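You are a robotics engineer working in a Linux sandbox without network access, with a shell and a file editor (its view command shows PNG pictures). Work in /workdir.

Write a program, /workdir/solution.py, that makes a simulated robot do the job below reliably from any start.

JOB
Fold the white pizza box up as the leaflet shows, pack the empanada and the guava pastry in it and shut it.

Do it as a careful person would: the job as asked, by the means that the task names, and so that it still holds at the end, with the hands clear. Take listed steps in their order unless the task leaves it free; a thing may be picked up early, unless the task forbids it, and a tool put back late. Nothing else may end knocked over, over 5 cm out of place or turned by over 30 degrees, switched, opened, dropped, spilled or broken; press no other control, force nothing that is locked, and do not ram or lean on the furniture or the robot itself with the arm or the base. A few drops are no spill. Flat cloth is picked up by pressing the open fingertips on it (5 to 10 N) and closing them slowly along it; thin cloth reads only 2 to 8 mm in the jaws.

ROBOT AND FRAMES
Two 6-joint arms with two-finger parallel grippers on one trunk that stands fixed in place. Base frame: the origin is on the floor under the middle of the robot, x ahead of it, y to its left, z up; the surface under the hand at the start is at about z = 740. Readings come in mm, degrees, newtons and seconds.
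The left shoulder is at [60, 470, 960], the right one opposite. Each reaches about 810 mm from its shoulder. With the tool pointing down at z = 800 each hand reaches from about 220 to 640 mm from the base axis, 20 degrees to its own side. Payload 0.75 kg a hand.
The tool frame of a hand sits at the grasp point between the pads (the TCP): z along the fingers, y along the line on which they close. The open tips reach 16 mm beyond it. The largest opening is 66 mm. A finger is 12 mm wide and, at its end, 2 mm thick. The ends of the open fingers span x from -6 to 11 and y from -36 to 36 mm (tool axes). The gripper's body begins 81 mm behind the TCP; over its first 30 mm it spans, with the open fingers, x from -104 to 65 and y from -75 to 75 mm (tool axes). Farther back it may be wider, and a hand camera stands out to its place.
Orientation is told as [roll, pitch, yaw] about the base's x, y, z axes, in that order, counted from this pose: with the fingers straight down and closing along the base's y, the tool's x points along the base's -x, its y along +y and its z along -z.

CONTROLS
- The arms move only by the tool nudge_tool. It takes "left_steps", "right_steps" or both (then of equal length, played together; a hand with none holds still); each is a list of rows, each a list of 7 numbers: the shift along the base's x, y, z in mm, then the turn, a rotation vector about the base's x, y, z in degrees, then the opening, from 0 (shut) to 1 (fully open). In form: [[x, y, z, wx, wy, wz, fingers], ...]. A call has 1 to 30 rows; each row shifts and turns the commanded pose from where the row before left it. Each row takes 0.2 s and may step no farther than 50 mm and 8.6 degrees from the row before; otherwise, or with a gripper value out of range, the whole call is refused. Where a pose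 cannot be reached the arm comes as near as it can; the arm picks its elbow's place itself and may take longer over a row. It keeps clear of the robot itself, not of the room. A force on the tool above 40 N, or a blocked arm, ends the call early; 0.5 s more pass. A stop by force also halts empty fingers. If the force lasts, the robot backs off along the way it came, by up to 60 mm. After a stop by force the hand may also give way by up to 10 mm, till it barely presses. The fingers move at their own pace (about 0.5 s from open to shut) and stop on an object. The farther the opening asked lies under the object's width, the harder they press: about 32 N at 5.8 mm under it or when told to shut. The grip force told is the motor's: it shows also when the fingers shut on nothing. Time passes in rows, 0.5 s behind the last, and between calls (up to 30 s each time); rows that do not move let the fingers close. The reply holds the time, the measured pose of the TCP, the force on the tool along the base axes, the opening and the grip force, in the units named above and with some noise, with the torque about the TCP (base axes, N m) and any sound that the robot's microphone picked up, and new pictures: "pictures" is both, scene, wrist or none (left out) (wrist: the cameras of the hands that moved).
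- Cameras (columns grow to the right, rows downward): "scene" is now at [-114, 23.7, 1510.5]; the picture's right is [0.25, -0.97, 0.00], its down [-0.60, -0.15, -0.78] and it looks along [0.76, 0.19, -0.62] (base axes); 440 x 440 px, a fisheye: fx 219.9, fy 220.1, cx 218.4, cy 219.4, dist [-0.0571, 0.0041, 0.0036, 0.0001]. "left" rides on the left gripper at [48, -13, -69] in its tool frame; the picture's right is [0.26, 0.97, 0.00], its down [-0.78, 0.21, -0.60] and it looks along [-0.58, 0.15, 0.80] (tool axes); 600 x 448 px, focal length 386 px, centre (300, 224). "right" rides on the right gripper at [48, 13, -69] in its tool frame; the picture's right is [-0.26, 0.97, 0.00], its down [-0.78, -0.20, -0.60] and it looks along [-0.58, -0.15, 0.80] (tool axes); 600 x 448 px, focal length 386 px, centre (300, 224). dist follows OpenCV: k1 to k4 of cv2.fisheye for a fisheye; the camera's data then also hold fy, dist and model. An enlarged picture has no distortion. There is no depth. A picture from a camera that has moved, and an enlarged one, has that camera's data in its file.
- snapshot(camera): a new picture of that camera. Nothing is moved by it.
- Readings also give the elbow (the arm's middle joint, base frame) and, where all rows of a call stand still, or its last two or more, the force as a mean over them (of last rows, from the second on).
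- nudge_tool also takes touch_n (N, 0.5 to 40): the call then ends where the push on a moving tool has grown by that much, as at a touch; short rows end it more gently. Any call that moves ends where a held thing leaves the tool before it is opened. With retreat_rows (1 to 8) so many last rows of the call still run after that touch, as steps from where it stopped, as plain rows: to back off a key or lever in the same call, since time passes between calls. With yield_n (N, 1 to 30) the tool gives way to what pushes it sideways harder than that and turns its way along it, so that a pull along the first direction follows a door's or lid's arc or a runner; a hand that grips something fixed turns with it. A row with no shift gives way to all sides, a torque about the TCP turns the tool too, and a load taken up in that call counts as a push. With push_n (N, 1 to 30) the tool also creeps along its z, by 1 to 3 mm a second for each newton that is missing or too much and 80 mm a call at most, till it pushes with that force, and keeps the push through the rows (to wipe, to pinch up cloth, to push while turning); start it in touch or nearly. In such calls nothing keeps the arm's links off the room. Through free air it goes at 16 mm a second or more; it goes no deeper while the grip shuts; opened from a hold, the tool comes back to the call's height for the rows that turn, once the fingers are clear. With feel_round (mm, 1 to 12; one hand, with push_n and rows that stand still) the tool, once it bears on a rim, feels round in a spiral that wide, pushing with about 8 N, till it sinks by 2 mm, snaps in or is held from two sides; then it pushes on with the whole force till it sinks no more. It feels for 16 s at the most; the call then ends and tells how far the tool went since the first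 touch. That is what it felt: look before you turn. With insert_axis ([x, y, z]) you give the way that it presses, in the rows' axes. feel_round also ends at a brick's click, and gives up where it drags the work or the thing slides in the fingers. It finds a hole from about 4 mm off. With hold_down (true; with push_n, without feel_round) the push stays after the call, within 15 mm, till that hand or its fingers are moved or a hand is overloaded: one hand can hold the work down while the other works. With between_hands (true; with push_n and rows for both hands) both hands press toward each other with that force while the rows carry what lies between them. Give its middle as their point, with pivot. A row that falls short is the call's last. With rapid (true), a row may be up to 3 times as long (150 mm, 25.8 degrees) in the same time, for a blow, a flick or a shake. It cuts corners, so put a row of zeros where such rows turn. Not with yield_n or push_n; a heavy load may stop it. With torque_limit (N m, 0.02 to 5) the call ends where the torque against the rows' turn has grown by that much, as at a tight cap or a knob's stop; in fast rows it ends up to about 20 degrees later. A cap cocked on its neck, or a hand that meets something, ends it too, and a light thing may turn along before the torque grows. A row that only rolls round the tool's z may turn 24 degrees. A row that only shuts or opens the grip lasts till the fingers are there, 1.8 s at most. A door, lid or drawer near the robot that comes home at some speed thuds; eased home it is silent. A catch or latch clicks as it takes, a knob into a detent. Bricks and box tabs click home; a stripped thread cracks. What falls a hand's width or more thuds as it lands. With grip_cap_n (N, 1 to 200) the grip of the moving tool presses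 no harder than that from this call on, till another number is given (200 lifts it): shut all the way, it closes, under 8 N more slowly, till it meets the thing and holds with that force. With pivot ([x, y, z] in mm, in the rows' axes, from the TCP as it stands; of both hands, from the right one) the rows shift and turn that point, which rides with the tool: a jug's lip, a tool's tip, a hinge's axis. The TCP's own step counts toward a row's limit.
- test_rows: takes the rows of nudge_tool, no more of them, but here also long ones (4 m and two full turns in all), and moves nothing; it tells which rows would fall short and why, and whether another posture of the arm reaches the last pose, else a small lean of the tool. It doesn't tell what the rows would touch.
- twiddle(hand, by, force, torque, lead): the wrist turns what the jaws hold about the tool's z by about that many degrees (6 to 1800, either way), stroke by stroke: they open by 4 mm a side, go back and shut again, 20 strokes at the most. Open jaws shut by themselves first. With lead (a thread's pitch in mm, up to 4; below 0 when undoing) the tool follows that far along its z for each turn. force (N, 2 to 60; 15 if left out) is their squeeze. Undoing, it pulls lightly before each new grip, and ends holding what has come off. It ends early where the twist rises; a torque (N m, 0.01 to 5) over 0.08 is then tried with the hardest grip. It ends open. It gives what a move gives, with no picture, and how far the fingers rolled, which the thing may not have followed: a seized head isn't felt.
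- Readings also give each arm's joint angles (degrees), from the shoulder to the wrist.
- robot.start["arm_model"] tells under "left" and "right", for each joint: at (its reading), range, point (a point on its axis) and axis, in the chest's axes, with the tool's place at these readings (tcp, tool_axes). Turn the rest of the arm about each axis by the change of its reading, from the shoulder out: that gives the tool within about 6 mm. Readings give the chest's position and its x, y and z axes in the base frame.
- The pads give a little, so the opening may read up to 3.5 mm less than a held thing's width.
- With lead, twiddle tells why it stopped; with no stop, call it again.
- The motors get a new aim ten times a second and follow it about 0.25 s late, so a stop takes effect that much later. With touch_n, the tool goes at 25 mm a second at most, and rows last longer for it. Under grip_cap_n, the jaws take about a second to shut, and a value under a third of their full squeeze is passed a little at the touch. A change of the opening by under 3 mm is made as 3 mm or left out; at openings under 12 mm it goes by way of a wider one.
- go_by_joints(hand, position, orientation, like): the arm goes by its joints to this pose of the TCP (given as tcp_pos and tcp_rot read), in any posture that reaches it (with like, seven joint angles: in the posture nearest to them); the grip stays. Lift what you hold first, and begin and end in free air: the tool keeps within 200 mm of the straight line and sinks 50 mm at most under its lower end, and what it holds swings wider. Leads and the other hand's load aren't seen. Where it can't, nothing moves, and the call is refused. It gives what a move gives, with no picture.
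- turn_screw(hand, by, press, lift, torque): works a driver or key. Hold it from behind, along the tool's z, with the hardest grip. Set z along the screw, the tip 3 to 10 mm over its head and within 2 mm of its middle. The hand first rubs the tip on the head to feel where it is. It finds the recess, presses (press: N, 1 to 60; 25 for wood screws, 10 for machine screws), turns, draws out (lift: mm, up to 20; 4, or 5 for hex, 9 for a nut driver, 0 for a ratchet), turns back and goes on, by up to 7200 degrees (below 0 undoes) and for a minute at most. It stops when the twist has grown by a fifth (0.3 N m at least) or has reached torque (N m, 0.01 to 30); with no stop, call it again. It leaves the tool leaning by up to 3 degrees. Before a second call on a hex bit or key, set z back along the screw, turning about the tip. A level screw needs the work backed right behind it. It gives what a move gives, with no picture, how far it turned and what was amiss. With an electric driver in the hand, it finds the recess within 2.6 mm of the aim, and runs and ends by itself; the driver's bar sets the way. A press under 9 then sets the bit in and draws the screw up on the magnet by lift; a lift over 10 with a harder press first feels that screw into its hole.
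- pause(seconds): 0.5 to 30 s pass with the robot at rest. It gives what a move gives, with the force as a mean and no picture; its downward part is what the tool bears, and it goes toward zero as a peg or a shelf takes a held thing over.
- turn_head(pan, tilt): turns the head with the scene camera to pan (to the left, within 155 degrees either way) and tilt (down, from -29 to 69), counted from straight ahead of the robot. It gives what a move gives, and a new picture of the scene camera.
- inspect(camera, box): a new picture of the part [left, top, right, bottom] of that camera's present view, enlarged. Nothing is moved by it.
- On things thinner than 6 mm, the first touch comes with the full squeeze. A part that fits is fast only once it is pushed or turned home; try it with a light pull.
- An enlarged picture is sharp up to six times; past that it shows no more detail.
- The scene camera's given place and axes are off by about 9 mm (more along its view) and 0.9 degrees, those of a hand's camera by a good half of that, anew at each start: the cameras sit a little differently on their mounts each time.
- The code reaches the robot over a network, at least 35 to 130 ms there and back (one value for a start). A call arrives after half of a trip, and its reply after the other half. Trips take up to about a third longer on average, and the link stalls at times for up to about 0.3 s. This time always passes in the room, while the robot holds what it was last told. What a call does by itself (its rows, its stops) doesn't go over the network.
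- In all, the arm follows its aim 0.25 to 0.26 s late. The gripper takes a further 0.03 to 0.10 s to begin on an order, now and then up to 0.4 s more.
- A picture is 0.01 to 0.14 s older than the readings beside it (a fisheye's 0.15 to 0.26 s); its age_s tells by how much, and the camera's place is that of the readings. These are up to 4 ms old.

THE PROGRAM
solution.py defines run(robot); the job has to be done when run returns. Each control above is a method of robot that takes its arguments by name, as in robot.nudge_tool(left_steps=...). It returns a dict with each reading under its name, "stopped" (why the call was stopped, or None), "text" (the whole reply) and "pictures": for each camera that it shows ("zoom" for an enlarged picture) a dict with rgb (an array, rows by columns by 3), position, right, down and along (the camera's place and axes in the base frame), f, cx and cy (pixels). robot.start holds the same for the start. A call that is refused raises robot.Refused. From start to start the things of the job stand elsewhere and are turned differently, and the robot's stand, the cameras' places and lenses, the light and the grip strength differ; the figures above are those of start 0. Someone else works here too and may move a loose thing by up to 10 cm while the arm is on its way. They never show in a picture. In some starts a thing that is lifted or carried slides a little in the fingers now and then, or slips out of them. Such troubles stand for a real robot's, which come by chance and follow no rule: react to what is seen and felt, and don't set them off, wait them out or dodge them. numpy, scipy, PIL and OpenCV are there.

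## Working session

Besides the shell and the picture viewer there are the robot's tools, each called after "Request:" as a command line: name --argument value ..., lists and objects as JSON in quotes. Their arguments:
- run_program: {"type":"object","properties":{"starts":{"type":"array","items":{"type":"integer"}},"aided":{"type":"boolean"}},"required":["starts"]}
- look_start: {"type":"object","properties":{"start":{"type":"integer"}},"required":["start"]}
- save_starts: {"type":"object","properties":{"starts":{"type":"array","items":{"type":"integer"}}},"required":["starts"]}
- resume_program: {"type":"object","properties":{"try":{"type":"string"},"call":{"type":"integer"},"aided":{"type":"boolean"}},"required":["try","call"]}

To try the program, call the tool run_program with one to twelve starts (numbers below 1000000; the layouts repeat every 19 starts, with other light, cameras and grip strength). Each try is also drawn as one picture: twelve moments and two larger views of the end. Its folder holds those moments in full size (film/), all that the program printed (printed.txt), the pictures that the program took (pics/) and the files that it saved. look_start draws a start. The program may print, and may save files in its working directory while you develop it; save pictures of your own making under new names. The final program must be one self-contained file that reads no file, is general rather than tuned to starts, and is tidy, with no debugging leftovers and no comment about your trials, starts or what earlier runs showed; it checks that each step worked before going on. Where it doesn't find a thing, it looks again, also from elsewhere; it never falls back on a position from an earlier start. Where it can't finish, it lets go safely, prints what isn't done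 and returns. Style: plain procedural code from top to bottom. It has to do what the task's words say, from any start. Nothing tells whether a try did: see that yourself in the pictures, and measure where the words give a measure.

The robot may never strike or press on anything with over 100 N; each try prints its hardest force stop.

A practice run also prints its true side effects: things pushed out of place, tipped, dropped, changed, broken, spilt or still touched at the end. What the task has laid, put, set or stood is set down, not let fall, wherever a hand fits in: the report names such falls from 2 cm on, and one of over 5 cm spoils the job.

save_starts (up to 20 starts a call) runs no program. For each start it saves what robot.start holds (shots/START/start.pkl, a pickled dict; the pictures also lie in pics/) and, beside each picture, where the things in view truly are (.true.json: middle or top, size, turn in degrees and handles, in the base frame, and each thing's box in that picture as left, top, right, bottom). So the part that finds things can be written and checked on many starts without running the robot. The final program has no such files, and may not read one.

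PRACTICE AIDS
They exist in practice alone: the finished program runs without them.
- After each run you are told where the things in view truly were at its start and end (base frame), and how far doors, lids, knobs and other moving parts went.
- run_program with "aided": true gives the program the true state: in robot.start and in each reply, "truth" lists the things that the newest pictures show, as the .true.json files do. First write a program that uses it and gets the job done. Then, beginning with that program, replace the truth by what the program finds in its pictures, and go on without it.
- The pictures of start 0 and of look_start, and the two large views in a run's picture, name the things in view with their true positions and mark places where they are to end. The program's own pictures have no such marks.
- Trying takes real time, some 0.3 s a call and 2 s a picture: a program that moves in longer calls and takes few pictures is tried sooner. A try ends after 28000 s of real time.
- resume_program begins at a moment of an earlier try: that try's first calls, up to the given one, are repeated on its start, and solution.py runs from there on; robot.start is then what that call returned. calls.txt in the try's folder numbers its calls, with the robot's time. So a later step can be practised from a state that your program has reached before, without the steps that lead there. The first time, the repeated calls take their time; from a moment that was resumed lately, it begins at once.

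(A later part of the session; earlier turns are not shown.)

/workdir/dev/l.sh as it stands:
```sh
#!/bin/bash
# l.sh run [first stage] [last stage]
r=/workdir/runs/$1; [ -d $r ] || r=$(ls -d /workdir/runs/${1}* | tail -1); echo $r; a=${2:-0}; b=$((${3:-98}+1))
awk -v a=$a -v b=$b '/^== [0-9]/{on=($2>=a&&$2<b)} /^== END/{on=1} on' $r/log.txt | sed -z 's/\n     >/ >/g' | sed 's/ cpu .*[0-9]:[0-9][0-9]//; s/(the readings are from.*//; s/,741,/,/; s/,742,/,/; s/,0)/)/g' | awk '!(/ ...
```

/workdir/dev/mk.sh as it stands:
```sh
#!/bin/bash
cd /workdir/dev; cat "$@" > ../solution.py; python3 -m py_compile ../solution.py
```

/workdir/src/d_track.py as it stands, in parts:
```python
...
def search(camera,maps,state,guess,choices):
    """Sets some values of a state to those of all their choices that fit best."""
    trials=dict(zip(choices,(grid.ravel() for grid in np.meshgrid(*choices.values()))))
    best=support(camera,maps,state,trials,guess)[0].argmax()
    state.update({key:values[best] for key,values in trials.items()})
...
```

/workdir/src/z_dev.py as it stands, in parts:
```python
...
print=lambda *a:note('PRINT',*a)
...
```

```bash
cd /workdir; dev/l.sh 105_start114 17 17
```

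```text
/workdir/runs/105_start114
== 17 pack the empanada call 242 t 558.90
244 pack:10 r 82,-398,131 e 1,-2,2 F -10,-2,0 w66/0
empanada [ 376.7 -234.   284.1] (([ 380.2, -236.7,  284.1]), 0.8814936673220842)
245 pack:17 r 58,-317,60 e 2,-1,2 F -7,-3,3 w66/0
246 pack:18 r 56,-317,36 e 0,-1,1 F 3,1,3 w66/0
   lies 0.95 0.13
247 pack:20 r 57,-317,8 e 1,-2,1 F -1,1,3 w66/0
248 pack:21 r 57,-317,8 e 1,-2,1 F 0,0,1 w53/4
249 pack:23 r 58,-318,27 e 0,0,0 F 1,0,-0 w30/0
HITCH pack the empanada pack:23 stopped in row 4 (right hand): the held thing left the tool; the commanded pose is now the measured one
RETRY pack the empanada
   seen [327.   79.4  -0.4] FW=90 WT=90 BW=10 LID=15 FLAP=73 LS=90 LBE=87 LFE=90 LW=91 RS=90 RBE=92 RFE=90 RW=91
   look dev_run:10 err [0.4 1.  0.1]
260 pack:10 r 79,-397,128 e -1,-0,-1 F -10,-2,-0 w66/0
empanada [ 376.6 -235.   284.6] (([ 379.8, -237.7,  285. ]), 0.901328301125973)
261 pack:17 r 56,-317,57 e 1,0,-1 F -8,-4,3 w66/0 > emp=(406,-235,755,-79)
262 pack:18 r 55,-316,35 e 0,1,-1 F 2,1,4 w66/0
   lies 0.46 0.45
HITCH pack the empanada pack:18 the empanada has been moved
RETRY pack the empanada
   seen [327.   79.4  -0.4] FW=90 WT=90 BW=10 LID=15 FLAP=73 LS=90 LBE=87 LFE=90 LW=91 RS=90 RBE=92 RFE=90 RW=91
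   look dev_run:10 err [0.4 1.  0.1]
273 pack:10 r 106,-391,129 e -1,1,0 F -9,-1,0 w66/0
empanada [ 405.9 -229.1  282.9] (([ 409.2, -231.7,  283.3]), 0.9441390646862372)
274 pack:17 r 85,-310,59 e 0,1,1 F -8,-4,3 w66/0
275 pack:18 r 83,-310,35 e -1,1,0 F 2,2,5 w66/0
   lies 0.95 0.09
276 pack:20 r 85,-311,8 e 0,-0,1 F -3,-2,8 w66/0 > pas=(477,-229,754,-88,2)
277 pack:21 r 84,-311,6 e -1,-0,-1 F 1,-1,2 w54/6 > pas=(477,-229,755,-88)
278 pack:23 r 84,-311,41 e -0,-0,-2 F -1,0,-8 w54/6 > emp=(407,-234,790,-79)
   look pack:23 err [ 0.6  1.  -0. ]
280 pack:31 r -34,-91,65 e 0,0,0 F 1,2,-0 w26/0 > box=(330,78,-2) emp=(292,-60,751,-69)
HITCH pack the empanada pack:31 stopped in row 13 (right hand): the held thing left the tool; the commanded pose is now the measured one
287 let_go:9 r 2,-449,154 e -0,0,-0 F 8,3,-3 w0/8 > LID=17
RETRY pack the empanada
   seen [325.8  82.2  -1.5] FW=90 WT=90 BW=9 LID=17 FLAP=73 LS=90 LBE=87 LFE=90 LW=91 RS=90 RBE=92 RFE=90 RW=90
   look dev_run:10 err [ 1.1  0.8 -0.3]
291 pack:10 r 8,-215,130 e -0,1,0 F -8,-6,0 w66/0
empanada [290.  -54.7 291.8] (([292.4, -56.5, 292.3]), 0.8785936662800319)
292 pack:17 r -30,-140,57 e 0,-1,-1 F -5,-8,2 w66/0
293 pack:18 r -30,-139,35 e -0,0,-1 F 1,1,4 w66/0
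   lies 0.89 0.04
294 pack:20 r -29,-139,6 e 1,1,-1 F 2,2,4 w66/0
295 pack:21 r -30,-140,5 e -0,-0,-2 F 4,4,2 w52/4
296 pack:23 r -30,-140,25 e 0,0,0 F -1,-1,0 w30/0
HITCH pack the empanada pack:23 stopped in row 4 (right hand): the held thing left the tool; the commanded pose is now the measured one
FAILED pack the empanada
```

```bash
cd /workdir; dev/l.sh 105_start121 17 18; cat src/a_base.py
```

```text
/workdir/runs/105_start121
== 17 pack the empanada call 228 t 521.00
230 pack:10 r 221,-209,127 e 0,-0,-2 F -18,-10,-1 w66/0
empanada [488.7 -63.5 141. ] (([488.3, -60.5, 137. ]), 0.8768212500300052)
231 pack:17 r 160,-143,55 e -0,-1,-4 F 0,0,3 w66/0
232 pack:18 r 161,-142,32 e 1,-1,-3 F 5,3,3 w66/0
   lies 0.98 0.02
233 pack:20 r 160,-142,6 e -0,-0,-1 F 7,4,8 w66/0
234 pack:21 r 160,-142,6 e -1,-0,-1 F -12,-10,3 w55/3 > emp=(489,-70,755,137) pas=(419,-134,755,128)
235 pack:23 r 158,-144,36 e -2,-2,-7 F -3,-2,-7 w55/3 > emp=(487,-72,785,137,1)
   look pack:23 err [0.8 0.2 0. ]
237 pack:31 r 33,0,62 e 0,-2,-3 F -12,-20,1 w55/3 > emp=(368,75,810,89,1)
238 pack:32 r 33,-0,5 e 0,-2,-1 F -8,-14,8 w55/3 > emp=(368,75,754,89)
239 pack:34 r 33,1,6 e -0,-1,-2 F 3,4,-2 w62/0 > BW=9 box=(337,79,-1)
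240 pack:35 r 33,0,59 e -0,-2,-5 F -1,-3,-7 w62/0
241 pack:36 r 6,-454,155 e 1,1,1 F 9,4,-2 w62/0
   look pack:36 err [ 1.1 -0.   0.1]
{'empanada': (([364.3,  81.5,  89.1]), 0.7017450847296695)}
== 18 pack the guava pastry call 243 t 547.90
245 pack:10 r 139,-281,128 e -1,-1,-1 F -14,-7,-0 w66/0
pastry [ 417.5 -127.5  129. ] (([ 420.1, -127.5,  129.6]), 0.3953848505649385)
246 pack:17 r 87,-213,55 e 0,-1,-2 F 3,2,4 w66/0
247 pack:18 r 87,-213,33 e 0,-0,-1 F 3,1,4 w66/0
   lies 1.00 0.25
248 pack:20 r 88,-213,5 e 1,-1,-1 F 1,0,8 w66/0
249 pack:21 r 87,-213,5 e 1,-0,-1 F 0,1,4 w46/3
250 pack:23 r 86,-215,37 e -1,-2,-5 F -2,-1,-7 w45/3 > pas=(417,-137,788,129,1)
   look pack:23 err [0.6 0.3 0.2]
252 pack:31 r -35,-1,59 e -1,-3,-4 F -7,-17,0 w45/3 > pas=(302,79,809,89,1)
253 pack:32 r -35,1,4 e -1,-1,-0 F -5,-12,8 w45/3 > pas=(303,81,754,89)
254 pack:34 r -35,2,4 e -1,-0,-1 F -0,-1,-4 w55/0 > box=(334,79,-2) emp=(365,74,754,90)
255 pack:35 r -34,0,58 e 0,-2,-4 F -1,-3,-7 w55/0
256 pack:36 r -6,-455,155 e 0,0,1 F 10,4,-2 w55/0
   look pack:36 err [0.9 0.1 0.2]
{'empanada': (([360.5,  80.1,  89. ]), 1.7724603800368888)}
RETRY pack the guava pastry
   seen [330.9  84.5  -1.2] FW=90 WT=90 BW=8 LID=21 FLAP=71 LS=90 LBE=88 LFE=90 LW=90 RS=90 RBE=95 RFE=90 RW=89
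   look dev_run:10 err [1.1 0.4 0.1]
HITCH pack the guava pastry pack:36 the pastry is not to be seen
RETRY pack the guava pastry
   seen [330.7  84.3  -1.2] FW=90 WT=90 BW=9 LID=21 FLAP=71 LS=90 LBE=88 LFE=90 LW=90 RS=90 RBE=95 RFE=90 RW=90
   look dev_run:10 err [0.9 0.2 0.1]
RETRY pack the guava pastry
   seen [330.8  84.4  -1.1] FW=90 WT=90 BW=9 LID=20 FLAP=71 LS=90 LBE=88 LFE=90 LW=90 RS=90 RBE=95 RFE=90 RW=89
   look dev_run:10 err [0.9 0.3 0.2]
FAILED pack the guava pastry
"""Folds a pizza box from its flat blank, packs an empanada and a guava pastry in it and shuts it.

Lengths are in mm, angles in degrees, forces in N. Places on the box are (u, v, z): from the middle of its
floor, u runs away from the robot, v toward the lid and z up from the table.
"""
from collections import namedtuple
from types import SimpleNamespace
import cv2
import numpy as np
from scipy.ndimage import map_coordinates
from scipy.optimize import least_squares
from scipy.spatial.transform import Rotation
'# What the program has learnt so far: the arms, the cameras, the place of the box and its folds.'
S=SimpleNamespace()
class Hitch(Exception):
    """A move was stopped, or something is not as the step needs it."""
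'## Geometry and the arms'
TABLE=740.
CARD=2.9
SIDE={'left':-1.,'right':1.}
DOWN=np.diag([-1.,1,-1])
NONE=np.zeros(3)
JOINT_RANGE=np.array([[-174,-103,14,-174,-104,-174],[174,69.6,177,174,125.5,174]])
JOINT_STIFFNESS=np.array([170,210,450,75,190,17])*1e3
def turn(vector): return Rotation.from_rotvec(np.array(vector,float),degrees=True).as_matrix()
def turn_vector(matrix): return Rotation.from_matrix(matrix).as_rotvec(degrees=True)
def cos_sin(angle): return np.cos(np.radians(angle)),np.sin(np.radians(angle))
def rx(angle):
    c,s=cos_sin(angle); return np.array([[1,0,0],[0,c,-s],[0,s,c]])
def ry(angle):
    c,s=cos_sin(angle); return np.array([[c,0,s],[0,1,0],[-s,0,c]])
def rz(angle):
    c,s=cos_sin(angle); return np.array([[c,-s,0],[s,c,0],[0,0,1]])
def bearing(x,y): return np.degrees(np.arctan2(y,x))
def shoulder(hand): return np.array([60,-470*SIDE[hand],960])
def chain(hand,q):
    """The points and axes of the six joints at the angles q, and the tool's place and axes."""
    s=SIDE[hand]; root=shoulder(hand)
    waist=rz(s*q[0]); upper=waist@ry(q[1]); elbow=root+upper@[60,0,300]
    fore=upper@ry(q[2]); wrist=elbow+300*fore[:,2]
    rolled=fore@rz(s*q[3]); tool=rolled@ry(q[4])@rz(s*q[5])
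    axes=[s*waist[:,2],waist[:,1],waist[:,1],s*fore[:,2],rolled[:,1],s*tool[:,2]]
    return [root,root,elbow,wrist,wrist,wrist],axes,wrist+200*tool[:,2],tool
def forward(hand,q): return chain(hand,q)[2:]
def jacobian(hand,q):
    points,axes,p,_=chain(hand,q)
    return np.vstack([np.cross(axes,p-np.array(points)).T,np.transpose(axes)])
def inverse(hand,p,R):
    """The joint angles for a pose of the tool, elbow up."""
    s=SIDE[hand]; wrist=p-200*R[:,2]-shoulder(hand)
    span=min(np.linalg.norm(wrist),605.9); upper=np.hypot(60,300); crook=bearing(300,60)
    q1=bearing(*wrist[:2])
    q2=bearing(wrist[2],np.hypot(*wrist[:2]))-np.degrees(np.arccos((upper**2+span**2-300**2)/(2*upper*span)))-crook
    q3=180+crook-np.degrees(np.arccos((upper**2+300**2-span**2)/(600*upper)))
    M=(rz(q1)@ry(q2+q3)).T@R
    return np.array([s*q1,q2,q3,s*bearing(M[0,2],M[1,2]),np.degrees(np.arccos(np.clip(M[2,2],-1,1))),s*bearing(-M[2,0],M[2,1])])
def reach(hand,p,R):
    """How far the wrist is from the shoulder; the arm is stretched out at 606."""
    return np.linalg.norm(p-200*R[:,2]-shoulder(hand))
def trail(hand,q,heading):
    """By how much each joint stays behind its command, from weight and from friction against its heading."""
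    lever=jacobian(hand,q)[2]
    sag=lever*[0,.00165,.0012,.002,.002,0]-[0,.5,0,0,0,0]
    return sag+(abs(lever)*[0,.0011,0,0,0,0]+[.18,.63,.42,.25,.3,.22])*heading
'## Moving'
'# A pose of the TCP, the opening, the force to press with, and the point of the tool that goes straight there.'
Goal=namedtuple('Goal','p R grip push point')
def read_pose(reply,hand):
    angles=Rotation.from_euler('xyz',reply[hand+'_tcp_rot'],degrees=True)
    return np.array(reply[hand+'_tcp_pos'],float),angles.as_matrix()@DOWN
def call(name,**arguments):
    """Uses a control of the robot and notes its readings."""
    try: reply=getattr(S.robot,name)(**arguments)
    except S.robot.Refused as refusal: raise Hitch(f'{name} was refused: {refusal}')
    if 'left_tcp_pos' in reply:
        S.reply=reply
        for hand,arm in S.arm.items(): arm.q=inverse(hand,*read_pose(reply,hand))
    return reply
def wait(seconds): call('pause',seconds=seconds)
def true_pose(hand): return forward(hand,S.arm[hand].q+S.arm[hand].offset)
def free(p,R,grip=1.): return Goal(np.array(p,float),R,grip,NONE,NONE)
def stay(hand):
    """Makes the pose that the arm has now its goal."""
    arm=S.arm[hand]; p,R=true_pose(hand)
    arm.goal=arm.goal._replace(p=p,R=R,push=NONE)
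def begin(robot):
    S.robot,S.reply,S.arm=robot,robot.start,{}
    S.head=np.zeros(6); S.fold=dict.fromkeys(PANELS,0.); S.packed={}; S.found_x=0; S.view=None; S.calibrated=S.rolled=False
    for hand in SIDE:
        pose=read_pose(robot.start,hand)
        S.arm[hand]=SimpleNamespace(q=inverse(hand,*pose),offset=np.zeros(6),mount=np.zeros(6),heading=np.zeros(6),command=pose,goal=free(*pose))
def jump(hand,p,R):
    """Goes by the joints through free air; after it the commanded pose is known exactly."""
    arm=S.arm[hand]; q=inverse(hand,np.array(p,float),R)-arm.offset; command=forward(hand,q)
    angles=Rotation.from_matrix(command[1]@DOWN).as_euler('xyz',degrees=True)
    call('go_by_joints',hand=hand,position=command[0].tolist(),orientation=angles.tolist(),like=np.insert(q,2,0).tolist())
    arm.command,arm.goal=command,free(p,R,arm.goal.grip)
def unwound(hand,way):
    """A way, with a goal put in halfway wherever the shortest turn would wind the last joint past its end."""
    goals=[S.arm[hand].goal]
    for b in way:
        a=goals[-1]; p=(a.p+b.p)/2; q=(inverse(hand,a.p,a.R)+inverse(hand,b.p,b.R))/2
        if abs(inverse(hand,p,turn(turn_vector(b.R@a.R.T)/2)@a.R)[5]-q[5])>90: goals.append(free(p,forward(hand,q)[1],a.grip))
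        goals.append(b)
    return goals[1:]
def in_steps(ways,step,swing,least):
    """Cuts the hands' ways into equally many goals, at most `step` mm and `swing` degrees apart."""
    fine={hand:[S.arm[hand].goal] for hand in ways}
    for i in range(max(map(len,ways.values()))):
        legs={hand:(fine[hand][-1],way[min(i,len(way)-1)]) for hand,way in ways.items()}
        lengths=[max(np.linalg.norm(b.p-a.p+(b.R-a.R)@b.point)/step,np.linalg.norm(turn_vector(b.R@a.R.T))/swing) for a,b in legs.values()]
        count=max(least,int(np.ceil(max(lengths)-1e-6)))
        for hand,(a,b) in legs.items():
            for f in np.arange(1,count+1)/count:
                R=turn(f*turn_vector(b.R@a.R.T))@a.R
                p=(a.p+a.R@b.point)*(1-f)+(b.p+b.R@b.point)*f-R@b.point
                fine[hand].append(b._replace(p=p,R=R,push=a.push*(1-f)+b.push*f))
    return {hand:goals[1:] for hand,goals in fine.items()}
def rows_for(hand,goals):
    """The rows that take a soft arm through the goals: they lead it by its offsets, its trail and its load."""
    arm=S.arm[hand]; rows=[]
    def strained(goal): return inverse(hand,goal.p+.2*goal.push,goal.R)
    before=strained(arm.goal) if arm.goal.push.any() else arm.q+arm.offset
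    for goal in goals:
        q=inverse(hand,goal.p,goal.R); pressing=goal.push.any()
        load=np.degrees(jacobian(hand,q).T@np.r_[goal.push,np.cross(goal.R@goal.point,goal.push)]/JOINT_STIFFNESS)
        if pressing and np.linalg.norm(goal.p-arm.goal.p)<.01: arm.heading=np.clip(load/.3,-1,1)
        else: arm.heading=np.clip(arm.heading*(1 if pressing else .6)+(strained(goal)-before)/.12,-1,1)
        before,arm.goal=strained(goal),goal
        p,R=forward(hand,np.clip(q+load-arm.offset+trail(hand,before,arm.heading),*JOINT_RANGE))
        shift,twist=p-arm.command[0],turn_vector(R@arm.command[1].T)
        share=1/max(1,np.linalg.norm(shift)/49.5,np.linalg.norm(twist)/8.5)
        rows.append([*(shift*share).tolist(),*(twist*share).tolist(),float(goal.grip)])
        arm.command=(arm.command[0]+shift*share,turn(twist*share)@arm.command[1])
    return rows
def go(left=None,right=None,step=25,swing=6,least=1,rest=0,loose=False,**options):
    """Moves one hand or both to a goal, or through a list of goals, and then rests for some rows.

    With `loose` the jaws only push the card about, so that it is no hitch when they lose it.
    """
    ways={hand:unwound(hand,way if isinstance(way,list) else [way]) for hand,way in(('left',left),('right',right)) if way}
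    rows={hand:rows_for(hand,goals) for hand,goals in in_steps(ways,step,swing,least).items()}
    for steps in rows.values(): steps+=[[0,0,0,0,0,0,steps[-1][6]]]*rest
    for i in range(0,max(map(len,rows.values())),30):
        reply=call('nudge_tool',**{hand+'_steps':steps[i:i+30] for hand,steps in rows.items()},**options)
        if reply['stopped'] or 'now the measured' in reply['text'] or 'out of reach' in reply['text']:
            ends={hand:arm.goal for hand,arm in S.arm.items()}
            for hand,arm in S.arm.items():
                stay(hand)
                if 'now the measured' in reply['text']: arm.command=forward(hand,arm.q+trail(hand,arm.q,0))
            if loose and 'left the tool' in str(reply['stopped']): return go(step=8,least=2,rest=rest,loose=True,**ends,**options)
            raise Hitch(reply['stopped'] or 'a pose was out of reach')
    return reply
def lag(hand):
    """By how much the tool is short of its goal."""
    goal=S.arm[hand].goal; p,R=true_pose(hand)
    return goal.p-p+(goal.R-R)@goal.point
def creep(hand,goals):
    """Takes a hand through goals one by one, making up for what it stays behind each."""
    lead=NONE; most=np.array([4,5,10])
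    for goal in goals:
        go(step=7,loose=True,**{hand:goal._replace(p=goal.p+lead)})
        if np.linalg.norm(lag(hand))>13: raise Hitch('the card has jammed')
        lead=np.clip(.3*lead+.7*lag(hand),-most,most)
def hurry(**ways):
    """A move through free air."""
    return go(step=40,swing=7.8,**ways)
'## Goals on the box'
def set_box(place):
    """Notes where the box is: x, y and yaw."""
    S.box=np.array(place,float); S.axes=rz(S.box[2])
def placed(place,points): return np.asarray(points,float)@rz(place[2]).T+[place[0],place[1],TABLE]
def on_box(*point): return placed(S.box,point)
def upright(lean,toward,roll):
    """Tool axes: turned by `roll` about the vertical, then the fingers leant toward a bearing."""
    return turn(rz(toward)@[0,-lean,0])@rz(roll)@DOWN
def aim(lean,toward,roll=0): return S.axes@upright(lean,toward,roll)
def tilted(u,v): return aim(np.hypot(u,v),bearing(u,v))
def at(point,R,grip=0,finger=0,push=NONE,depth=0):
    """The goal that has a fingertip (-1 or 1; 0 is between them), or what lies `depth` behind it, at a point."""
    tip=np.array([3.4,finger*33*grip,16.-depth])
    return Goal(on_box(*point)-R@tip,R,grip,S.axes@push,tip)
def tip(hand):
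    """Where on the box the fingertip of the last goal has got to."""
    p,R=true_pose(hand); return S.axes.T@(p+R@S.arm[hand].goal.point-on_box(0,0,0))
def raised(hand,height):
    """The hand's goal, lifted until both fingertips are at least so high over the table."""
    goal=S.arm[hand].goal; low=min((goal.p+goal.R@[3.4,k*33*goal.grip,16])[2] for k in(-1,1))
    return goal._replace(p=goal.p+[0,0,max(0,TABLE+height-low)],push=NONE)
def aside(hand,height=75):
    """The way up to a height and out of the head camera's view."""
    up=raised(hand,height); wrist=np.array([340,440,TABLE+max(390,height+216)] if hand=='left' else [330,-370,1110])
    R=up.R if hand=='left' else DOWN
    return [up,up._replace(p=wrist+200*R[:,2],R=R)]
```

```bash
cd /workdir/runs; ls 105_start114 | grep -v pkl | head -20; cat 105_start114/printed.txt | tail -20; echo; grep -l "left the tool" */log.txt | while read f; do grep -H "HITCH pack.*left the tool" $f; done | cut -c1-140; echo; grep -H "left the tool" 094*/printed.txt | cut -c1-200
```

```text
calls.txt
film
film.png
log.txt
pics
printed.txt
solution.py

079_start7/log.txt:HITCH pack the empanada pack:28 stopped in row 4 (right hand): the held thing left the tool; the commanded pose is now th
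079_start7/log.txt:HITCH pack the empanada pack:28 stopped in row 4 (right hand): the held thing left the tool; the commanded pose is now th
084_start0/log.txt:HITCH pack the empanada pack:28 stopped in row 8 (right hand): the held thing left the tool; the commanded pose is now th
095_start102/log.txt:HITCH pack the empanada pack:23 stopped in row 5 (right hand): the held thing left the tool; the commanded pose is now 
105_start114/log.txt:HITCH pack the empanada pack:23 stopped in row 4 (right hand): the held thing left the tool; the commanded pose is now 
105_start114/log.txt:HITCH pack the empanada pack:31 stopped in row 13 (right hand): the held thing left the tool; the commanded pose is now
105_start114/log.txt:HITCH pack the empanada pack:23 stopped in row 4 (right hand): the held thing left the tool; the commanded pose is now 

094_start100/printed.txt:Could not yet pack the empanada: stopped in row 14 (right hand): the held thing left the tool; the commanded pose is now the measured one
094_start104/printed.txt:Could not yet pack the empanada: stopped in row 7 (right hand): the held thing left the tool; the commanded pose is now the measured one
```

```bash
cd /workdir/runs; for d in 105_*; do echo $d $(grep -h "pack:21\|pack:23 r\|pack:32" $d/log.txt | sed 's/.* w\([0-9]*\/[0-9]*\).*/\1/' | tr '\n' ' '); done; grep -n "^24[6-9]\|^27[6-9]\|^280\|^29[4-6]" 105_start114/calls.txt | cut -c1-300
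```

```text
105_start110 55/5 55/4 55/5 44/4 44/4 44/4
105_start111 54/6 54/6 54/6 46/3 46/2 45/4
105_start112 55/3 55/3 55/3 45/5 45/3 45/3
105_start113 54/7 54/6 54/6 46/2 45/3 45/2
105_start114 53/4 30/0 54/6 54/6 52/4 30/0
105_start115 54/7 54/7 54/6 46/2 45/3 45/3
105_start116 54/6 54/5 54/6 44/4 44/3 44/4
105_start117 55/4 55/4 55/4 44/4 44/4 44/3
105_start118 55/3 55/3 54/5 49/3 45/3 45/3
105_start121 55/3 55/3 55/3 46/3 45/3 45/3
105_start124 54/5 54/5 54/6 47/4 45/3 45/3
105_start128 54/5 54/5 54/5 45/4 45/2 44/3
246:246 566.4 s nudge_tool
247:247 568.5 s nudge_tool
248:248 571.1 s nudge_tool
249:249 573.3 s nudge_tool
276:276 615.5 s nudge_tool
277:277 618.1 s nudge_tool
278:278 620.0 s nudge_tool
279:279 620.2 s inspect
280:280 625.2 s nudge_tool
294:294 646.9 s nudge_tool
295:295 649.5 s nudge_tool
296:296 651.8 s nudge_tool
```

```bash
cd /workdir/runs; for d in 079_start7 084_start0 095_start102; do echo == $d; sed -n '/== 17/,/== 18/p' $d/log.txt | grep -v "seen\|look \|lies" | cut -c1-150 | head -32; done
```

```text
== 079_start7
== 084_start0
== 17 pack the guava pastry call 290 t 614.40 cpu 26.67 00:13:10
292 pack:10 r 160,-385,129 e -0,-0,-0 F -10,-2,0 w66/0
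pastry [ 470.2 -224.1   92.8] (([ 475.1, -226.9,   93.5]), 0.4680891027247482)
293 pack:17 r 156,-301,47 e -1,-0,0 F -9,-3,3 w66/0
294 pack:18 r 156,-300,5 e -1,0,-1 F 2,1,4 w66/0
295 pack:19 r 156,-302,4 e -1,-1,-1 F 1,0,1 w46/3
     > pas=(475,-230,755,-87,0)
296 pack:21 r 156,-301,40 e -1,-1,-1 F -1,0,-7 w46/3
     > pas=(475,-229,791,-87,0)
   score 0.32
298 pack:28 r 33,-0,60 e -1,-2,-3 F -10,-16,1 w46/3
     > pas=(371,77,813,-93,0)
299 pack:29 r 32,1,2 e -2,-1,-3 F -4,-6,6 w46/3
     > pas=(370,79,754,-93,0)
300 pack:31 r 33,2,5 e -1,-0,-0 F 7,11,-3 w56/0
     > box=(340,78,741,-2,0) emp=(306,80,754,-94,0) pas=(372,79,754,-93,0)
301 pack:32 r 34,1,60 e 0,-1,-2 F -1,-1,-6 w56/0
302 pack:33 r 14,-449,157 e 0,0,3 F 9,3,-2 w56/0
   score 0.28
{'empanada': (([305.7,  81. , 266.3]), 1.4634966802959142), 'pastry': (([366.8,  79.9,  87. ]), 0.36301089439855394)}
== 18 shut the lid call 304 t 641.00 cpu 28.08 00:14:12
== 095_start102
== 17 pack the empanada call 275 t 613.00 cpu 45.16 05:00:17
277 pack:10 r 207,-216,119 e -4,-3,-10 F 2,0,3 w66/0
empanada [490.5 -61.4 142.2] (([488.6, -60.4, 137.1]), 0.9768200312777783)
278 pack:17 r 149,-149,54 e -2,-3,-7 F 16,10,-4 w66/0
279 pack:18 r 149,-149,31 e -2,-3,-6 F 5,3,4 w66/0
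280 pack:20 r 149,-148,7 e -2,-3,-2 F -16,-12,12 w66/0
281 pack:21 r 151,-148,7 e -0,-3,-3 F -3,-3,6 w54/5
     > emp=(488,-71,755,136,0)
   text: stopped in row 5 (right hand): the held thing left the tool; the commanded pose is now the measured one
282 pack:23 r 151,-149,30 e 0,0,0 F 6,5,-0 w27/0
HITCH pack the empanada pack:23 stopped in row 5 (right hand): the held thing left the tool; the commanded pose is now the measured one
283 let_go:7 l 15,414,204 e 0,0,-0 F 3,-1,-2 w66/0
285 let_go:9 l 17,412,255 e -0,1,-1 F -1,-1,4 w66/0
287 let_go:7 r 151,-148,31 e 0,-0,2 F -9,-6,-2 w1/0
288 let_go:8 r 158,-164,81 e 1,-1,-6 F -1,-0,-6 w1/0
289 let_go:9 r -20,-448,153 e 1,1,-1 F 9,3,-3 w1/0
RETRY pack the empanada
   score 0.31
293 pack:10 r 205,-218,126 e -1,-0,-2 F -23,-12,-2 w66/0
empanada [487.7 -64.5 140.3] (([486.1, -63.4, 135.6]), 1.0468822296219555)
294 pack:17 r 149,-149,58 e 0,-0,-0 F 1,0,4 w66/0
295 pack:18 r 148,-148,34 e -1,0,-1 F 5,3,3 w66/0
296 pack:20 r 149,-148,5 e 0,0,-2 F 5,3,4 w66/0
297 pack:21 r 148,-149,5 e -0,-0,-2 F -2,-1,3 w55/5
     > emp=(487,-73,755,136,0)
298 pack:23 r 147,-150,37 e -2,-2,-6 F -3,-2,-6 w55/6
     > emp=(485,-75,787,136,1)
   score 0.31
300 pack:31 r 32,-0,61 e -1,-2,-4 F -11,-17,1 w54/5
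     > emp=(365,71,811,93,1)
301 pack:32 r 32,1,4 e -1,-1,-2 F -3,-4,7 w55/6
     > emp=(366,73,754,92,0)
```

```bash
cd /workdir/runs; for d in 105_* 095_*; do echo == $d $(sed -n '/== 17/,/== 18/p' $d/log.txt | grep "^empanada" | head -1 | sed 's/.*((\[//; s/\].*//'); sed -n '/== 17/,/== 18/p' $d/log.txt | grep "pack:2[013] r\|pack:31" | cut -d' ' -f2,4- | cut -c1-110 | head -4; done
```

```text
== 105_start110 497.2, -204.6, 192.2
pack:20 161,-287,6 e 0,-1,-2 F -1,-1,5 w66/0
pack:21 161,-289,5 e -0,-2,-2 F -1,0,2 w55/5
pack:23 160,-287,42 e -1,-1,-1 F -0,0,-7 w55/4
pack:31 -34,-0,61 e -1,-2,-5 F -8,-13,1 w55/4
== 105_start111 390.6, -207.5, 5.4
pack:20 62,-284,6 e -0,-1,-1 F 1,-0,6 w66/0
pack:21 62,-284,6 e -1,-1,-1 F -1,-1,3 w54/6
pack:23 62,-284,41 e -1,-2,-2 F -1,-1,-8 w54/6
pack:31 31,-1,61 e -2,-3,-4 F -9,-15,0 w54/6
== 105_start112 456. , -199.2, 81.
pack:20 129,-276,5 e -0,-1,-2 F -1,-1,4 w66/0
pack:21 128,-277,4 e -1,-2,-3 F 3,2,-0 w55/3
pack:23 130,-276,40 e 0,-1,-3 F -0,0,-8 w55/3
pack:31 30,1,62 e -3,-1,-4 F -9,-15,0 w55/3
== 105_start113 503.9, -189.5, 256.7
pack:20 175,-275,5 e -0,-1,-2 F -3,-1,6 w66/0
pack:21 176,-276,5 e 0,-2,-2 F -3,-1,1 w54/7
pack:23 175,-277,39 e -0,-4,-4 F 1,1,-7 w54/6
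pack:31 -35,-3,61 e -2,-5,-4 F -8,-14,1 w54/6
== 105_start114 380.2, -236.7, 284.1
pack:20 57,-317,8 e 1,-2,1 F -1,1,3 w66/0
pack:21 57,-317,8 e 1,-2,1 F 0,0,1 w53/4
pack:23 58,-318,27 e 0,0,0 F 1,0,-0 w30/0
pack:20 85,-311,8 e 0,-0,1 F -3,-2,8 w66/0
== 105_start115 302.3, -122. , 274.9
pack:20 -23,-205,7 e -1,-0,-0 F 0,1,4 w66/0
pack:21 -23,-205,7 e -1,-0,-0 F -0,-1,1 w54/7
pack:23 -24,-206,41 e -1,-1,-2 F -2,-2,-8 w54/7
pack:31 -34,-1,63 e -1,-3,-3 F -8,-17,-0 w54/6
== 105_start116 420.2, -212.1, 292.
pack:20 91,-285,5 e -1,-1,-2 F 1,0,4 w66/0
pack:21 90,-285,4 e -2,-2,-3 F -1,-1,2 w54/6
pack:23 91,-286,40 e -1,-2,-3 F 0,0,-7 w54/5
pack:31 -35,-1,60 e -2,-3,-5 F -7,-12,0 w54/6
== 105_start117 438.6, -214. , 100.2
pack:20 112,-296,6 e -1,-1,-1 F -4,-5,11 w66/0
pack:21 112,-295,6 e -1,-0,-1 F -3,-1,3 w55/4
pack:23 111,-296,41 e -2,-1,-2 F -0,1,-6 w55/4
pack:31 30,-1,60 e -3,-3,-6 F -9,-15,0 w55/3
== 105_start118 340.2, -311.9, 294.8
pack:20 22,-396,7 e 1,-1,-0 F -1,-1,10 w65/0
pack:21 22,-397,7 e 1,-1,-0 F 1,0,4 w55/3
pack:23 20,-398,40 e -1,-2,-3 F 0,2,-8 w55/3
pack:31 -33,-2,61 e -0,-4,-4 F -8,-15,-0 w55/3
== 105_start121 488.3, -60.5, 137.
pack:20 160,-142,6 e -0,-0,-1 F 7,4,8 w66/0
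pack:21 160,-142,6 e -1,-0,-1 F -12,-10,3 w55/3
pack:23 158,-144,36 e -2,-2,-7 F -3,-2,-7 w55/3
pack:31 33,0,62 e 0,-2,-3 F -12,-20,1 w55/3
== 105_start124 388.1, -299.5, 100.6
pack:20 50,-378,8 e -0,-1,1 F -2,-3,17 w66/0
pack:21 50,-378,8 e -0,-0,0 F -4,-1,8 w54/5
pack:23 50,-379,40 e -0,-2,-3 F -0,0,-7 w54/5
pack:31 32,-1,60 e -1,-3,-5 F -9,-14,1 w54/6
== 105_start128 415.4, -133.6, 259.4
pack:20 84,-215,8 e -1,-0,1 F -5,-3,9 w66/0
pack:21 85,-215,8 e -0,0,1 F -5,-3,4 w54/5
pack:23 84,-215,41 e -1,0,-2 F -2,1,-7 w54/5
pack:31 -34,0,62 e -1,-2,-3 F -6,-15,0 w54/5
== 095_start102 488.6, -60.4, 137.1
pack:20 149,-148,7 e -2,-3,-2 F -16,-12,12 w66/0
pack:21 151,-148,7 e -0,-3,-3 F -3,-3,6 w54/5
pack:23 151,-149,30 e 0,0,0 F 6,5,-0 w27/0
pack:20 149,-148,5 e 0,0,-2 F 5,3,4 w66/0
== 095_start104 308.3, -179.1, 279.1
pack:20 -27,-257,5 e 1,-0,-2 F 2,0,6 w66/0
pack:21 -27,-257,5 e 1,-0,-2 F 0,2,1 w54/6
pack:23 -28,-258,41 e -0,-1,-2 F -0,-1,-8 w54/5
pack:31 -35,-0,60 e -2,-2,-6 F -7,-12,0 w54/6
== 095_start109
```

```bash
cd /workdir/runs; cat > /tmp/sl.py <<'E'
import re,glob
for f in sorted(glob.glob('/workdir/runs/0[7-9]*/log.txt')+glob.glob('/workdir/runs/1*/log.txt')):
    L=open(f).read().replace('\n     >',' >').split('\n'); out=[]; cur=None
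    for l in L:
        if l.startswith('== ') and 'pack' in l: cur='emp' if 'empanada' in l else 'pas'; out.append('|'+cur)
        elif l.startswith('== '): cur=None
        if not cur: continue
        m=re.match(r'\d+ pack:(\d+) r (-?\d+),(-?\d+),(-?\d+) .* w(\d+)/(\d+)(.*)',l)
        if m and int(m[5])<60:
            t=re.search(cur+r'=\((-?\d+),(-?\d+),(\d+),(-?\d+)(?:,(\d+))?',m[7])
            if t: out.append(f"{m[4]}:{int(t[3])-int(m[4])-740}/t{t[5] or 0}/w{m[5]}")
        if 'HITCH' in l: out.append('H'+(re.search(r'row \d+',l) or [''])[0])
    if out: print(f.split('/')[-2],*out)
E
python3 /tmp/sl.py; grep -c "" /dev/null; grep -h "pack" 094_start100/printed.txt 094_start104/printed.txt
```

```text
079_start7 |emp 8:7/t0/w54 Hrow 4 11:5/t4/w50 44:-29/t0/w35 Hrow 4
080_start7 |emp 5:10/t0/w55 9:10/t1/w55 20:9/t0/w55 36:10/t0/w55 61:9/t0/w55 4:10/t0/w55 |pas 8:12/t0/w45 12:12/t0/w45 19:11/t0/w45 35:12/t0/w45 59:12/t0/w45 2:12/t0/w45
082_start14 |emp 8:7/t0/w55 41:8/t1/w55 63:8/t0/w55 6:8/t0/w54 |pas H 7:8/t0/w46 40:10/t0/w45 61:10/t0/w45 4:10/t0/w45 6:8/t0/w55
082_start16 |emp 6:9/t0/w54 43:8/t0/w54 64:10/t0/w54 4:10/t0/w54 |pas 4:11/t0/w44 40:10/t0/w44 61:11/t0/w44 2:12/t0/w44 3:11/t0/w54
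082_start4 |emp H H
083_start1 |emp 6:9/t0/w55 42:9/t0/w55 63:10/t0/w55 4:10/t0/w55 |pas 39:11/t0/w46 60:12/t0/w46 3:11/t0/w45 59:-45/t0/w55
083_start10 |emp 7:8/t0/w55 42:7/t0/w54 61:8/t1/w54 5:9/t0/w54 |pas 41:10/t0/w43 58:11/t0/w43 4:10/t0/w43
083_start4 |emp 42:8/t0/w54 62:9/t0/w54 5:9/t0/w54 |pas 40:10/t0/w44 60:11/t1/w44 3:11/t0/w44
084_start0 |emp 22:-7/t0/w33 H 42:9/t0/w54 43:-25/t5/w25 Hrow 8 6:12/t5/w54 42:12/t6/w54 62:14/t6/w54 2:15/t5/w54 |pas 4:11/t0/w46 40:11/t0/w46 60:13/t0/w46 2:12/t0/w46 5:9/t0/w56
084_start15 |emp 5:10/t0/w54 44:9/t0/w54 62:9/t0/w54 5:9/t0/w54 |pas 43:11/t1/w45 60:12/t0/w45 3:11/t0/w45
084_start18 |emp 6:9/t0/w55 41:9/t0/w55 63:10/t0/w54 4:10/t0/w54 |pas 43:11/t1/w44 61:12/t0/w44 3:11/t0/w44
084_start5 |emp 9:6/t0/w55 40:6/t0/w54 60:8/t0/w54 6:8/t0/w54 |pas 40:9/t0/w45 57:11/t0/w45 4:10/t0/w45
084_start9 |emp 6:9/t0/w54 44:9/t0/w54 62:9/t0/w54 5:9/t0/w54 |pas 41:12/t0/w44 59:12/t0/w44 3:11/t0/w44
090_start0 |emp Hrow 3 Hrow 3 Hrow 2
091_start0 |emp H 42:8/t0/w55 61:10/t0/w55 4:10/t0/w55 |pas 3:13/t0/w44 39:12/t0/w44 60:13/t0/w44 1:13/t0/w44
092_start25 |emp 7:8/t0/w54 43:9/t0/w54 62:9/t0/w54 5:9/t0/w54 |pas 41:11/t0/w44 58:11/t0/w44 4:10/t0/w44
092_start27 |emp 5:10/t0/w54 42:10/t0/w54 61:9/t1/w54 5:9/t0/w55 |pas H 40:11/t0/w44 61:11/t0/w44 4:10/t0/w44 3:11/t0/w54
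092_start30 |emp 6:9/t0/w55 42:9/t0/w55 59:11/t1/w55 4:10/t0/w55 |pas 4:11/t0/w44 40:11/t0/w44 57:12/t0/w44 2:12/t0/w44
092_start31 |emp 42:9/t0/w54 59:9/t0/w54 5:9/t0/w54 |pas 39:11/t0/w45 59:11/t1/w45 3:11/t0/w45 6:8/t0/w55
092_start32 |emp 40:10/t1/w54 62:8/t1/w54 5:9/t0/w54 |pas H 38:13/t0/w45 61:11/t0/w45 3:11/t0/w45 3:11/t0/w55
092_start36 |emp 4:11/t0/w54 39:11/t0/w54 61:10/t1/w54 4:10/t0/w54 |pas 38:12/t0/w45 59:12/t0/w45 2:12/t0/w45
095_start102 |emp 7:8/t0/w54 Hrow 5 5:10/t0/w55 37:10/t1/w55 61:10/t1/w54 4:10/t0/w55 |pas 38:11/t1/w44 62:11/t1/w44 3:11/t0/w44 3:11/t0/w54
095_start104 |emp 5:10/t0/w54 41:10/t0/w54 60:9/t1/w54 5:9/t1/w54 |pas 4:12/t0/w44 39:12/t0/w44 59:11/t0/w44 3:11/t0/w45
105_start110 |emp 5:10/t0/w55 42:10/t0/w55 61:9/t1/w55 5:9/t0/w55 |pas 40:11/t0/w44 60:11/t0/w44 3:11/t0/w44
105_start111 |emp 6:9/t0/w54 41:9/t0/w54 61:11/t0/w54 4:10/t0/w54 |pas 38:10/t0/w46 59:12/t0/w46 2:12/t0/w45
105_start112 |emp 4:11/t0/w55 40:11/t0/w55 62:9/t0/w55 4:10/t0/w55 |pas 42:11/t1/w45 61:10/t0/w45 4:10/t0/w45 3:11/t0/w55 58:-44/t0/w55
105_start113 |emp 5:10/t0/w54 39:10/t0/w54 61:10/t1/w54 3:11/t1/w54 |pas 36:12/t0/w45 59:12/t0/w45 2:12/t0/w45 2:12/t0/w55
105_start114 |emp Hrow 4 H 41:9/t0/w54 65:-54/t0/w26 Hrow 13 Hrow 4
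105_start115 |emp 7:8/t0/w54 41:9/t0/w54 63:9/t0/w54 5:9/t0/w54 |pas 5:11/t0/w46 39:10/t0/w45 59:12/t0/w45 3:11/t0/w45 3:11/t0/w55
105_start116 |emp 40:11/t0/w54 60:8/t0/w54 5:9/t0/w54 |pas 1:15/t0/w44 37:14/t0/w44 59:12/t0/w44 3:11/t0/w44
105_start117 |emp 6:9/t0/w55 41:9/t0/w55 60:9/t0/w55 5:9/t0/w55 |pas 5:10/t0/w44 41:10/t0/w44 59:11/t0/w44 3:11/t0/w44
105_start118 |emp 7:8/t0/w55 40:9/t0/w55 61:10/t0/w55 4:10/t1/w54 |pas 38:10/t0/w45 59:12/t0/w45 3:11/t0/w45
105_start121 |emp 6:9/t0/w55 36:9/t1/w55 62:8/t1/w55 5:9/t0/w55 |pas 37:11/t1/w45 59:10/t1/w45 4:10/t0/w45 H H H
105_start124 |emp 8:7/t0/w54 40:8/t0/w54 60:9/t0/w54 5:9/t0/w54 |pas H 42:10/t1/w45 61:11/t0/w45 3:11/t0/w45
105_start128 |emp 8:7/t0/w54 41:8/t0/w54 62:8/t0/w54 6:8/t0/w54 |pas 39:9/t1/w45 60:9/t1/w44 5:9/t0/w44
0
Could not yet pack the empanada: stopped in row 14 (right hand): the held thing left the tool; the commanded pose is now the measured one
Could not yet pack the guava pastry: the pastry has been moved
The box is folded, packed and shut.
Could not yet pack the empanada: stopped in row 7 (right hand): the held thing left the tool; the commanded pose is now the measured one
```

```bash
cd /workdir/src; cat mk.sh; sed -n 260,300p e_job.py; cat c_cam.py | sed -n 1,110p
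```

```text
#!/bin/bash
# usage: mk.sh 'python lines for run()' [truth]
cd /workdir/src; (cat a_base.py b_model.py c_cam.py b_food.py; [ -f d_track.py ] && cat d_track.py; cat e_job.py z_dev.py; echo "USE_TRUTH=${2:-True}"; echo "def run(robot): $1") > ../solution.py; python3 -m py_compile ../solution.py
    """The right hand's goal over the front wall, with its inner fingertip at (v, z)."""
    return prong((v,z),42,(brace,-force),gap,1)
def hold_front(**left):
    """The right hand holds the box down by its front wall; the left one may move meanwhile."""
    hurry(right=[raised('right',80),straddle(-105,80),straddle(-97,58)],**left)
    go(right=[straddle(-75,58),straddle(-75,46,10)],step=8,rest=2); look_again()
def leave_front():
    """Takes the right hand off the front wall."""
    go(right=straddle(-75,48,gap=30),least=3)
    go(right=[straddle(-77,60,gap=30),straddle(-110,72,gap=30),prong((-150,90),40,gap=30)],step=14)
def hold_floor():
    """The right hand holds the box's floor down while the left one works on the lid."""
    if S.arm['left'].goal.push.any(): step_back('left')
    slide(WORK_PLACE,1 if lid_height()<9 else 2)
    pin('right',0,-14,16,aim(24,90,-90))
def crease_back_ear(side):
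    """Presses a back ear well over, so that it stays square to its wall and the back wall can close on it."""
    name='back ear',side
    hold_floor()
    arc=ear_arc(side,1,tilted(3 if side==FAR else -5,-22)); start=min(25,S.fold[name]-32)
    hurry(left=[raised('left',70),arc(start,95,42),arc(start,45,42)])
    go(left=[arc(a) for a in(50,75,95,110,122)],step=14,rest=2)
    wait(7)
    go(left=[arc(95),arc(65),arc(45),arc(45,95)])
    step_back('left'); look({name:92})
    return S.fold[name]>84
def lid_frame(wall,bend):
    """A point on the lid's crease and the lid's axes, when the back wall and the lid are folded by these angles."""
    return np.array([0,86.3,CARD/2])+rx(wall)@[0,47.7,0],rx(wall+bend)
def gripping(frame,crease,out,angle,inset,slant,opening,back,flip):
    """A grip on a panel that is folded by an angle round a crease of the lid; `out` points to its edge when flat."""
    origin,A=frame; out=np.array(out,float); line=np.cross(out,[0,0,1]); panel=A@turn(line*angle); c,s=cos_sin(slant)
    z=-(out*c+abs(line)*s); y=np.array([0,0,-flip])
    return at(origin+A@crease+panel@(out*inset-z*back),S.axes@panel@np.c_[np.cross(y,z),y,z],opening)
def flap_grip(wall,bend,angle=0,opening=0,back=0): return gripping(lid_frame(wall,bend),[0,162,0],[0,1,0],angle,14,0,opening,back,1)
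def loosen_lid():
    """Bends the flat lid up so that it stays clear of the table: a closing finger pushes on the flap's edge and lifts it."""
    if lid_height()>25: return True
    hold_floor()
    place,outward=blade(90,0,0)
    touch_down(place,342); arm=S.arm['left']; grip=.6-.04*S.attempt
'## Cameras'
'# The top of the robot\'s stand, which hides the near part of the table from its head.'
CHASSIS=[(188,-600,833),(188,600,833),(-50,600,833),(-50,-600,833)]
'# The pan and tilt of the head for looking over the table, the best first.'
VIEWS=[(10,55),(-10,48),(35,48)]
def project(camera,points):
    """The pixels at which a camera sees points."""
    ray=np.asarray(points,float)-camera['position']; x,y,z=(ray@camera[axis] for axis in('right','down','along'))
    if camera.get('model')=='fisheye':
        radius=np.hypot(x,y)+1e-9; angle=np.arctan2(radius,z)
        scale=angle*np.polyval([*camera['dist'][::-1],1],angle**2)/radius
        return np.stack([camera['cx']+camera['f']*scale*x,camera['cy']+camera['fy']*scale*y],-1)
    z=np.maximum(z,1.)
    return np.stack([camera['cx']+camera['f']*x/z,camera['cy']+camera['f']*y/z],-1)
def shifted(camera,shift,R):
    """The camera after a shift and a turn about its own place."""
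    return dict(camera,position=camera['position']+shift,**{axis:R@camera[axis] for axis in('right','down','along')})
def corrected(camera,error): return shifted(camera,error[:3],turn(error[3:]))
def carried(camera,old,new):
    """The camera after the frame that it rides on went from one pose to another."""
    R=new[1]@old[1].T
    return shifted(camera,new[0]+R@(camera['position']-old[0])-camera['position'],R)
def prepared(camera):
    """Adds the picture's blue part, in which white card stands out, and a mask of the black robot."""
    blue=cv2.GaussianBlur(camera['rgb'][...,2].astype(np.float32),(0,0),.8); value=camera['rgb'].max(2)
    dark=cv2.morphologyEx((value<.36*np.percentile(value,92)).astype(np.uint8),cv2.MORPH_OPEN,np.ones((11,11)))
    if 'hand' not in camera: cv2.fillConvexPoly(dark,project(true_camera(camera),CHASSIS).astype(np.int32),1)
    return dict(camera,white=blue*200/np.percentile(blue,92),dark=cv2.dilate(dark,np.ones((7,7))))
def turn_head(view):
    """Turns the head to a pan and a tilt, unless it is there, and notes where its camera is."""
    if view!=S.view:
        S.scene=dict(call('turn_head',pan=view[0],tilt=view[1])['pictures']['scene'],rgb=None); S.view=view
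def head_picture(points):
    """An enlarged picture of the head camera that takes in these points."""
    pixels=project(corrected(S.scene,S.head),points); middle=(pixels.min(0)+pixels.max(0))/2
    half=np.maximum(np.ptp(pixels,axis=0)/2,36)
    frame=np.clip(np.r_[middle-half,middle+half],0,439).astype(int).tolist()
    return prepared(call('inspect',camera='scene',box=frame)['pictures']['zoom'])
def hand_picture(hand,reply):
    """A hand camera's picture, with the camera given in the tool's frame, and the joint angles."""
    pose=read_pose(reply,hand)
    return prepared(dict(carried(reply['pictures'][hand],pose,(NONE,np.eye(3))),hand=hand,q=inverse(hand,*pose)))
def true_camera(picture,offset=None,mount=None):
    """Where the camera truly was; without an offset and a mount, by the calibration."""
    if 'hand' not in picture: return corrected(picture,S.head if mount is None else mount)
    hand=picture['hand']
    if mount is None: offset,mount=S.arm[hand].offset,S.arm[hand].mount
    return carried(corrected(picture,mount),(NONE,np.eye(3)),forward(hand,picture['q']+offset))
def around(place,u,v):
    """The corners of a patch of the table round a place, from u[0] to u[1] and from v[0] to v[1]."""
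    return placed(place,[(a,b,0) for a in u for b in v])
'## Finding the flat blank'
def rim(corners):
    """Points along the edges of a polygon, with the normals that point to the card."""
    points,normals=[],[]
    for a,b in zip(np.array(corners),np.roll(corners,-1,0)):
        length=np.linalg.norm(b-a)
        for s in np.arange(2.5,length-2,4) if length>8 else []:
            points.append([*(a+(b-a)*s/length),CARD]); normals.append([(b-a)[1]/length,(a-b)[0]/length,0])
    return np.array(points),np.array(normals)
RIM,RIM_NORMALS=map(np.vstack,zip(*map(rim,[OUTLINE]+SLOTS)))
SLITS=(abs(abs(RIM[:,0])-83)<3)&(abs(RIM[:,1])<139)|(abs(RIM[:,0])<65)&(abs(RIM[:,1]+79)<5)
def match_blank(camera,centre,span,yaws):
    """The place within `span` of the centre at which the blank's outline lies best on a picture."""
    cell=3.; count=int((span+350)/cell); margin=int(350/cell)
    xs,ys=(c+np.arange(-count,count+1)*cell for c in centre[:2])
    grid=np.stack(np.broadcast_arrays(xs[:,None],ys,TABLE+CARD),-1); pixels=project(camera,grid).astype(np.float32)
    white,dark=(cv2.remap(camera[k],pixels,None,cv2.INTER_LINEAR) for k in('white','dark'))
    seen=(pixels>2).all(-1)&(pixels<np.array(camera['white'].shape[::-1])-3).all(-1)&((grid-camera['position'])@camera['along']>20)
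    seen=cv2.erode((seen&(dark==0)).astype(np.uint8),np.ones((5,5)))
    slope=np.stack(np.gradient(cv2.GaussianBlur(white,(0,0),1.)),-1)*seen[...,None]; size=np.linalg.norm(slope,axis=-1,keepdims=True)
    slope=cv2.GaussianBlur((slope*size/(size**2+25)).astype(np.float32),(0,0),1.5)
    matches=[]
    for yaw in yaws:
        pattern=np.zeros((2*margin+1,2*margin+1,2),np.float32); cells=np.round((RIM[~SLITS]@rz(yaw).T)[:,:2]/cell).astype(int)+margin
        np.add.at(pattern,tuple(cells.T),(RIM_NORMALS[~SLITS]@rz(yaw).T)[:,:2])
        score=cv2.matchTemplate(slope,pattern,cv2.TM_CCORR); i,j=np.unravel_index(score.argmax(),score.shape)
        matches.append((score[i,j],xs[i+margin],ys[j+margin],yaw))
    return np.array(max(matches)[1:])
def find_edges(camera,points,normals,tangents,width,least=10):
    """For points on edges that are brighter toward their normals: the nearest such edges in the picture."""
    pixels=project(camera,points); along=project(camera,points+tangents)-pixels
    across=np.c_[along[:,1],-along[:,0]]/(np.linalg.norm(along,axis=1)[:,None]+1e-9)
    across*=np.where(((project(camera,points+normals)-pixels)*across).sum(1)<0,-1,1)[:,None]
    steps=np.arange(-width-1,width+1.1,.5); lines=(pixels[:,None]+across[:,None]*steps[:,None]).transpose(2,0,1)[::-1]
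    value=map_coordinates(camera['white'],lines,order=1,cval=np.nan)
    hidden=np.isnan(value)|(map_coordinates(camera['dark'],lines,order=0,cval=1)>0)
    rise=np.where(hidden[:,4:]|hidden[:,:-4],0,value[:,4:]-value[:,:-4]); steps=steps[2:-2]
    best=np.clip((rise*np.exp(-.5*(steps/width)**2)).argmax(1),1,len(steps)-2)
    before,peak,after=(rise[np.arange(len(rise)),best+k] for k in(-1,0,1))
    shift=steps[best]+np.clip(.25*(before-after)/np.minimum(before-2*peak+after,-1e-6),-.5,.5)
    seen=~hidden[:,len(steps)//2+2]&((points-camera['position'])@camera['along']>30)
    return pixels+across*shift[:,None],across,seen&(peak>least),seen
def misfit(camera,points,pixels,across): return ((project(camera,points)-pixels)*across).sum(1)
def trace_blank(camera,wide):
    """Lays the outline on a picture; gives the edge points that agree with it, and their share of those in view."""
    points=placed(S.box,RIM); normals=RIM_NORMALS@S.axes.T; error=np.zeros(6)
    if wide:
        found=match_blank(camera,S.box,75,S.box[2]+np.arange(-12,12.1,2))
        camera=carried(camera,(placed(found,NONE),rz(found[2])),(on_box(0,0,0),S.axes))
    for width in(24,16,10,6,4,3):
        pixels,across,ok,seen=find_edges(corrected(camera,error),points,normals,np.cross(normals,[0,0,1]),width); ok&=~SLITS|(width<7)
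        error=least_squares(lambda e:np.r_[misfit(corrected(camera,e),points[ok],pixels[ok],across[ok]),e[:3]/20,e[3:]/4],error,loss='cauchy',f_scale=max(.7,width/6),max_nfev=15).x
    ok&=abs(misfit(corrected(camera,error),points,pixels,across))<1.5
    return (RIM[ok],pixels[ok],across[ok]),ok.sum()/max(seen.sum(),150)
def find_blank():
    """Looks over the table for the flat blank, from several head positions if need be."""
    for S.home in VIEWS:
        turn_head(S.home)
        picture=head_picture(around((380,70,0),(-260,330),(-370,480)))
```

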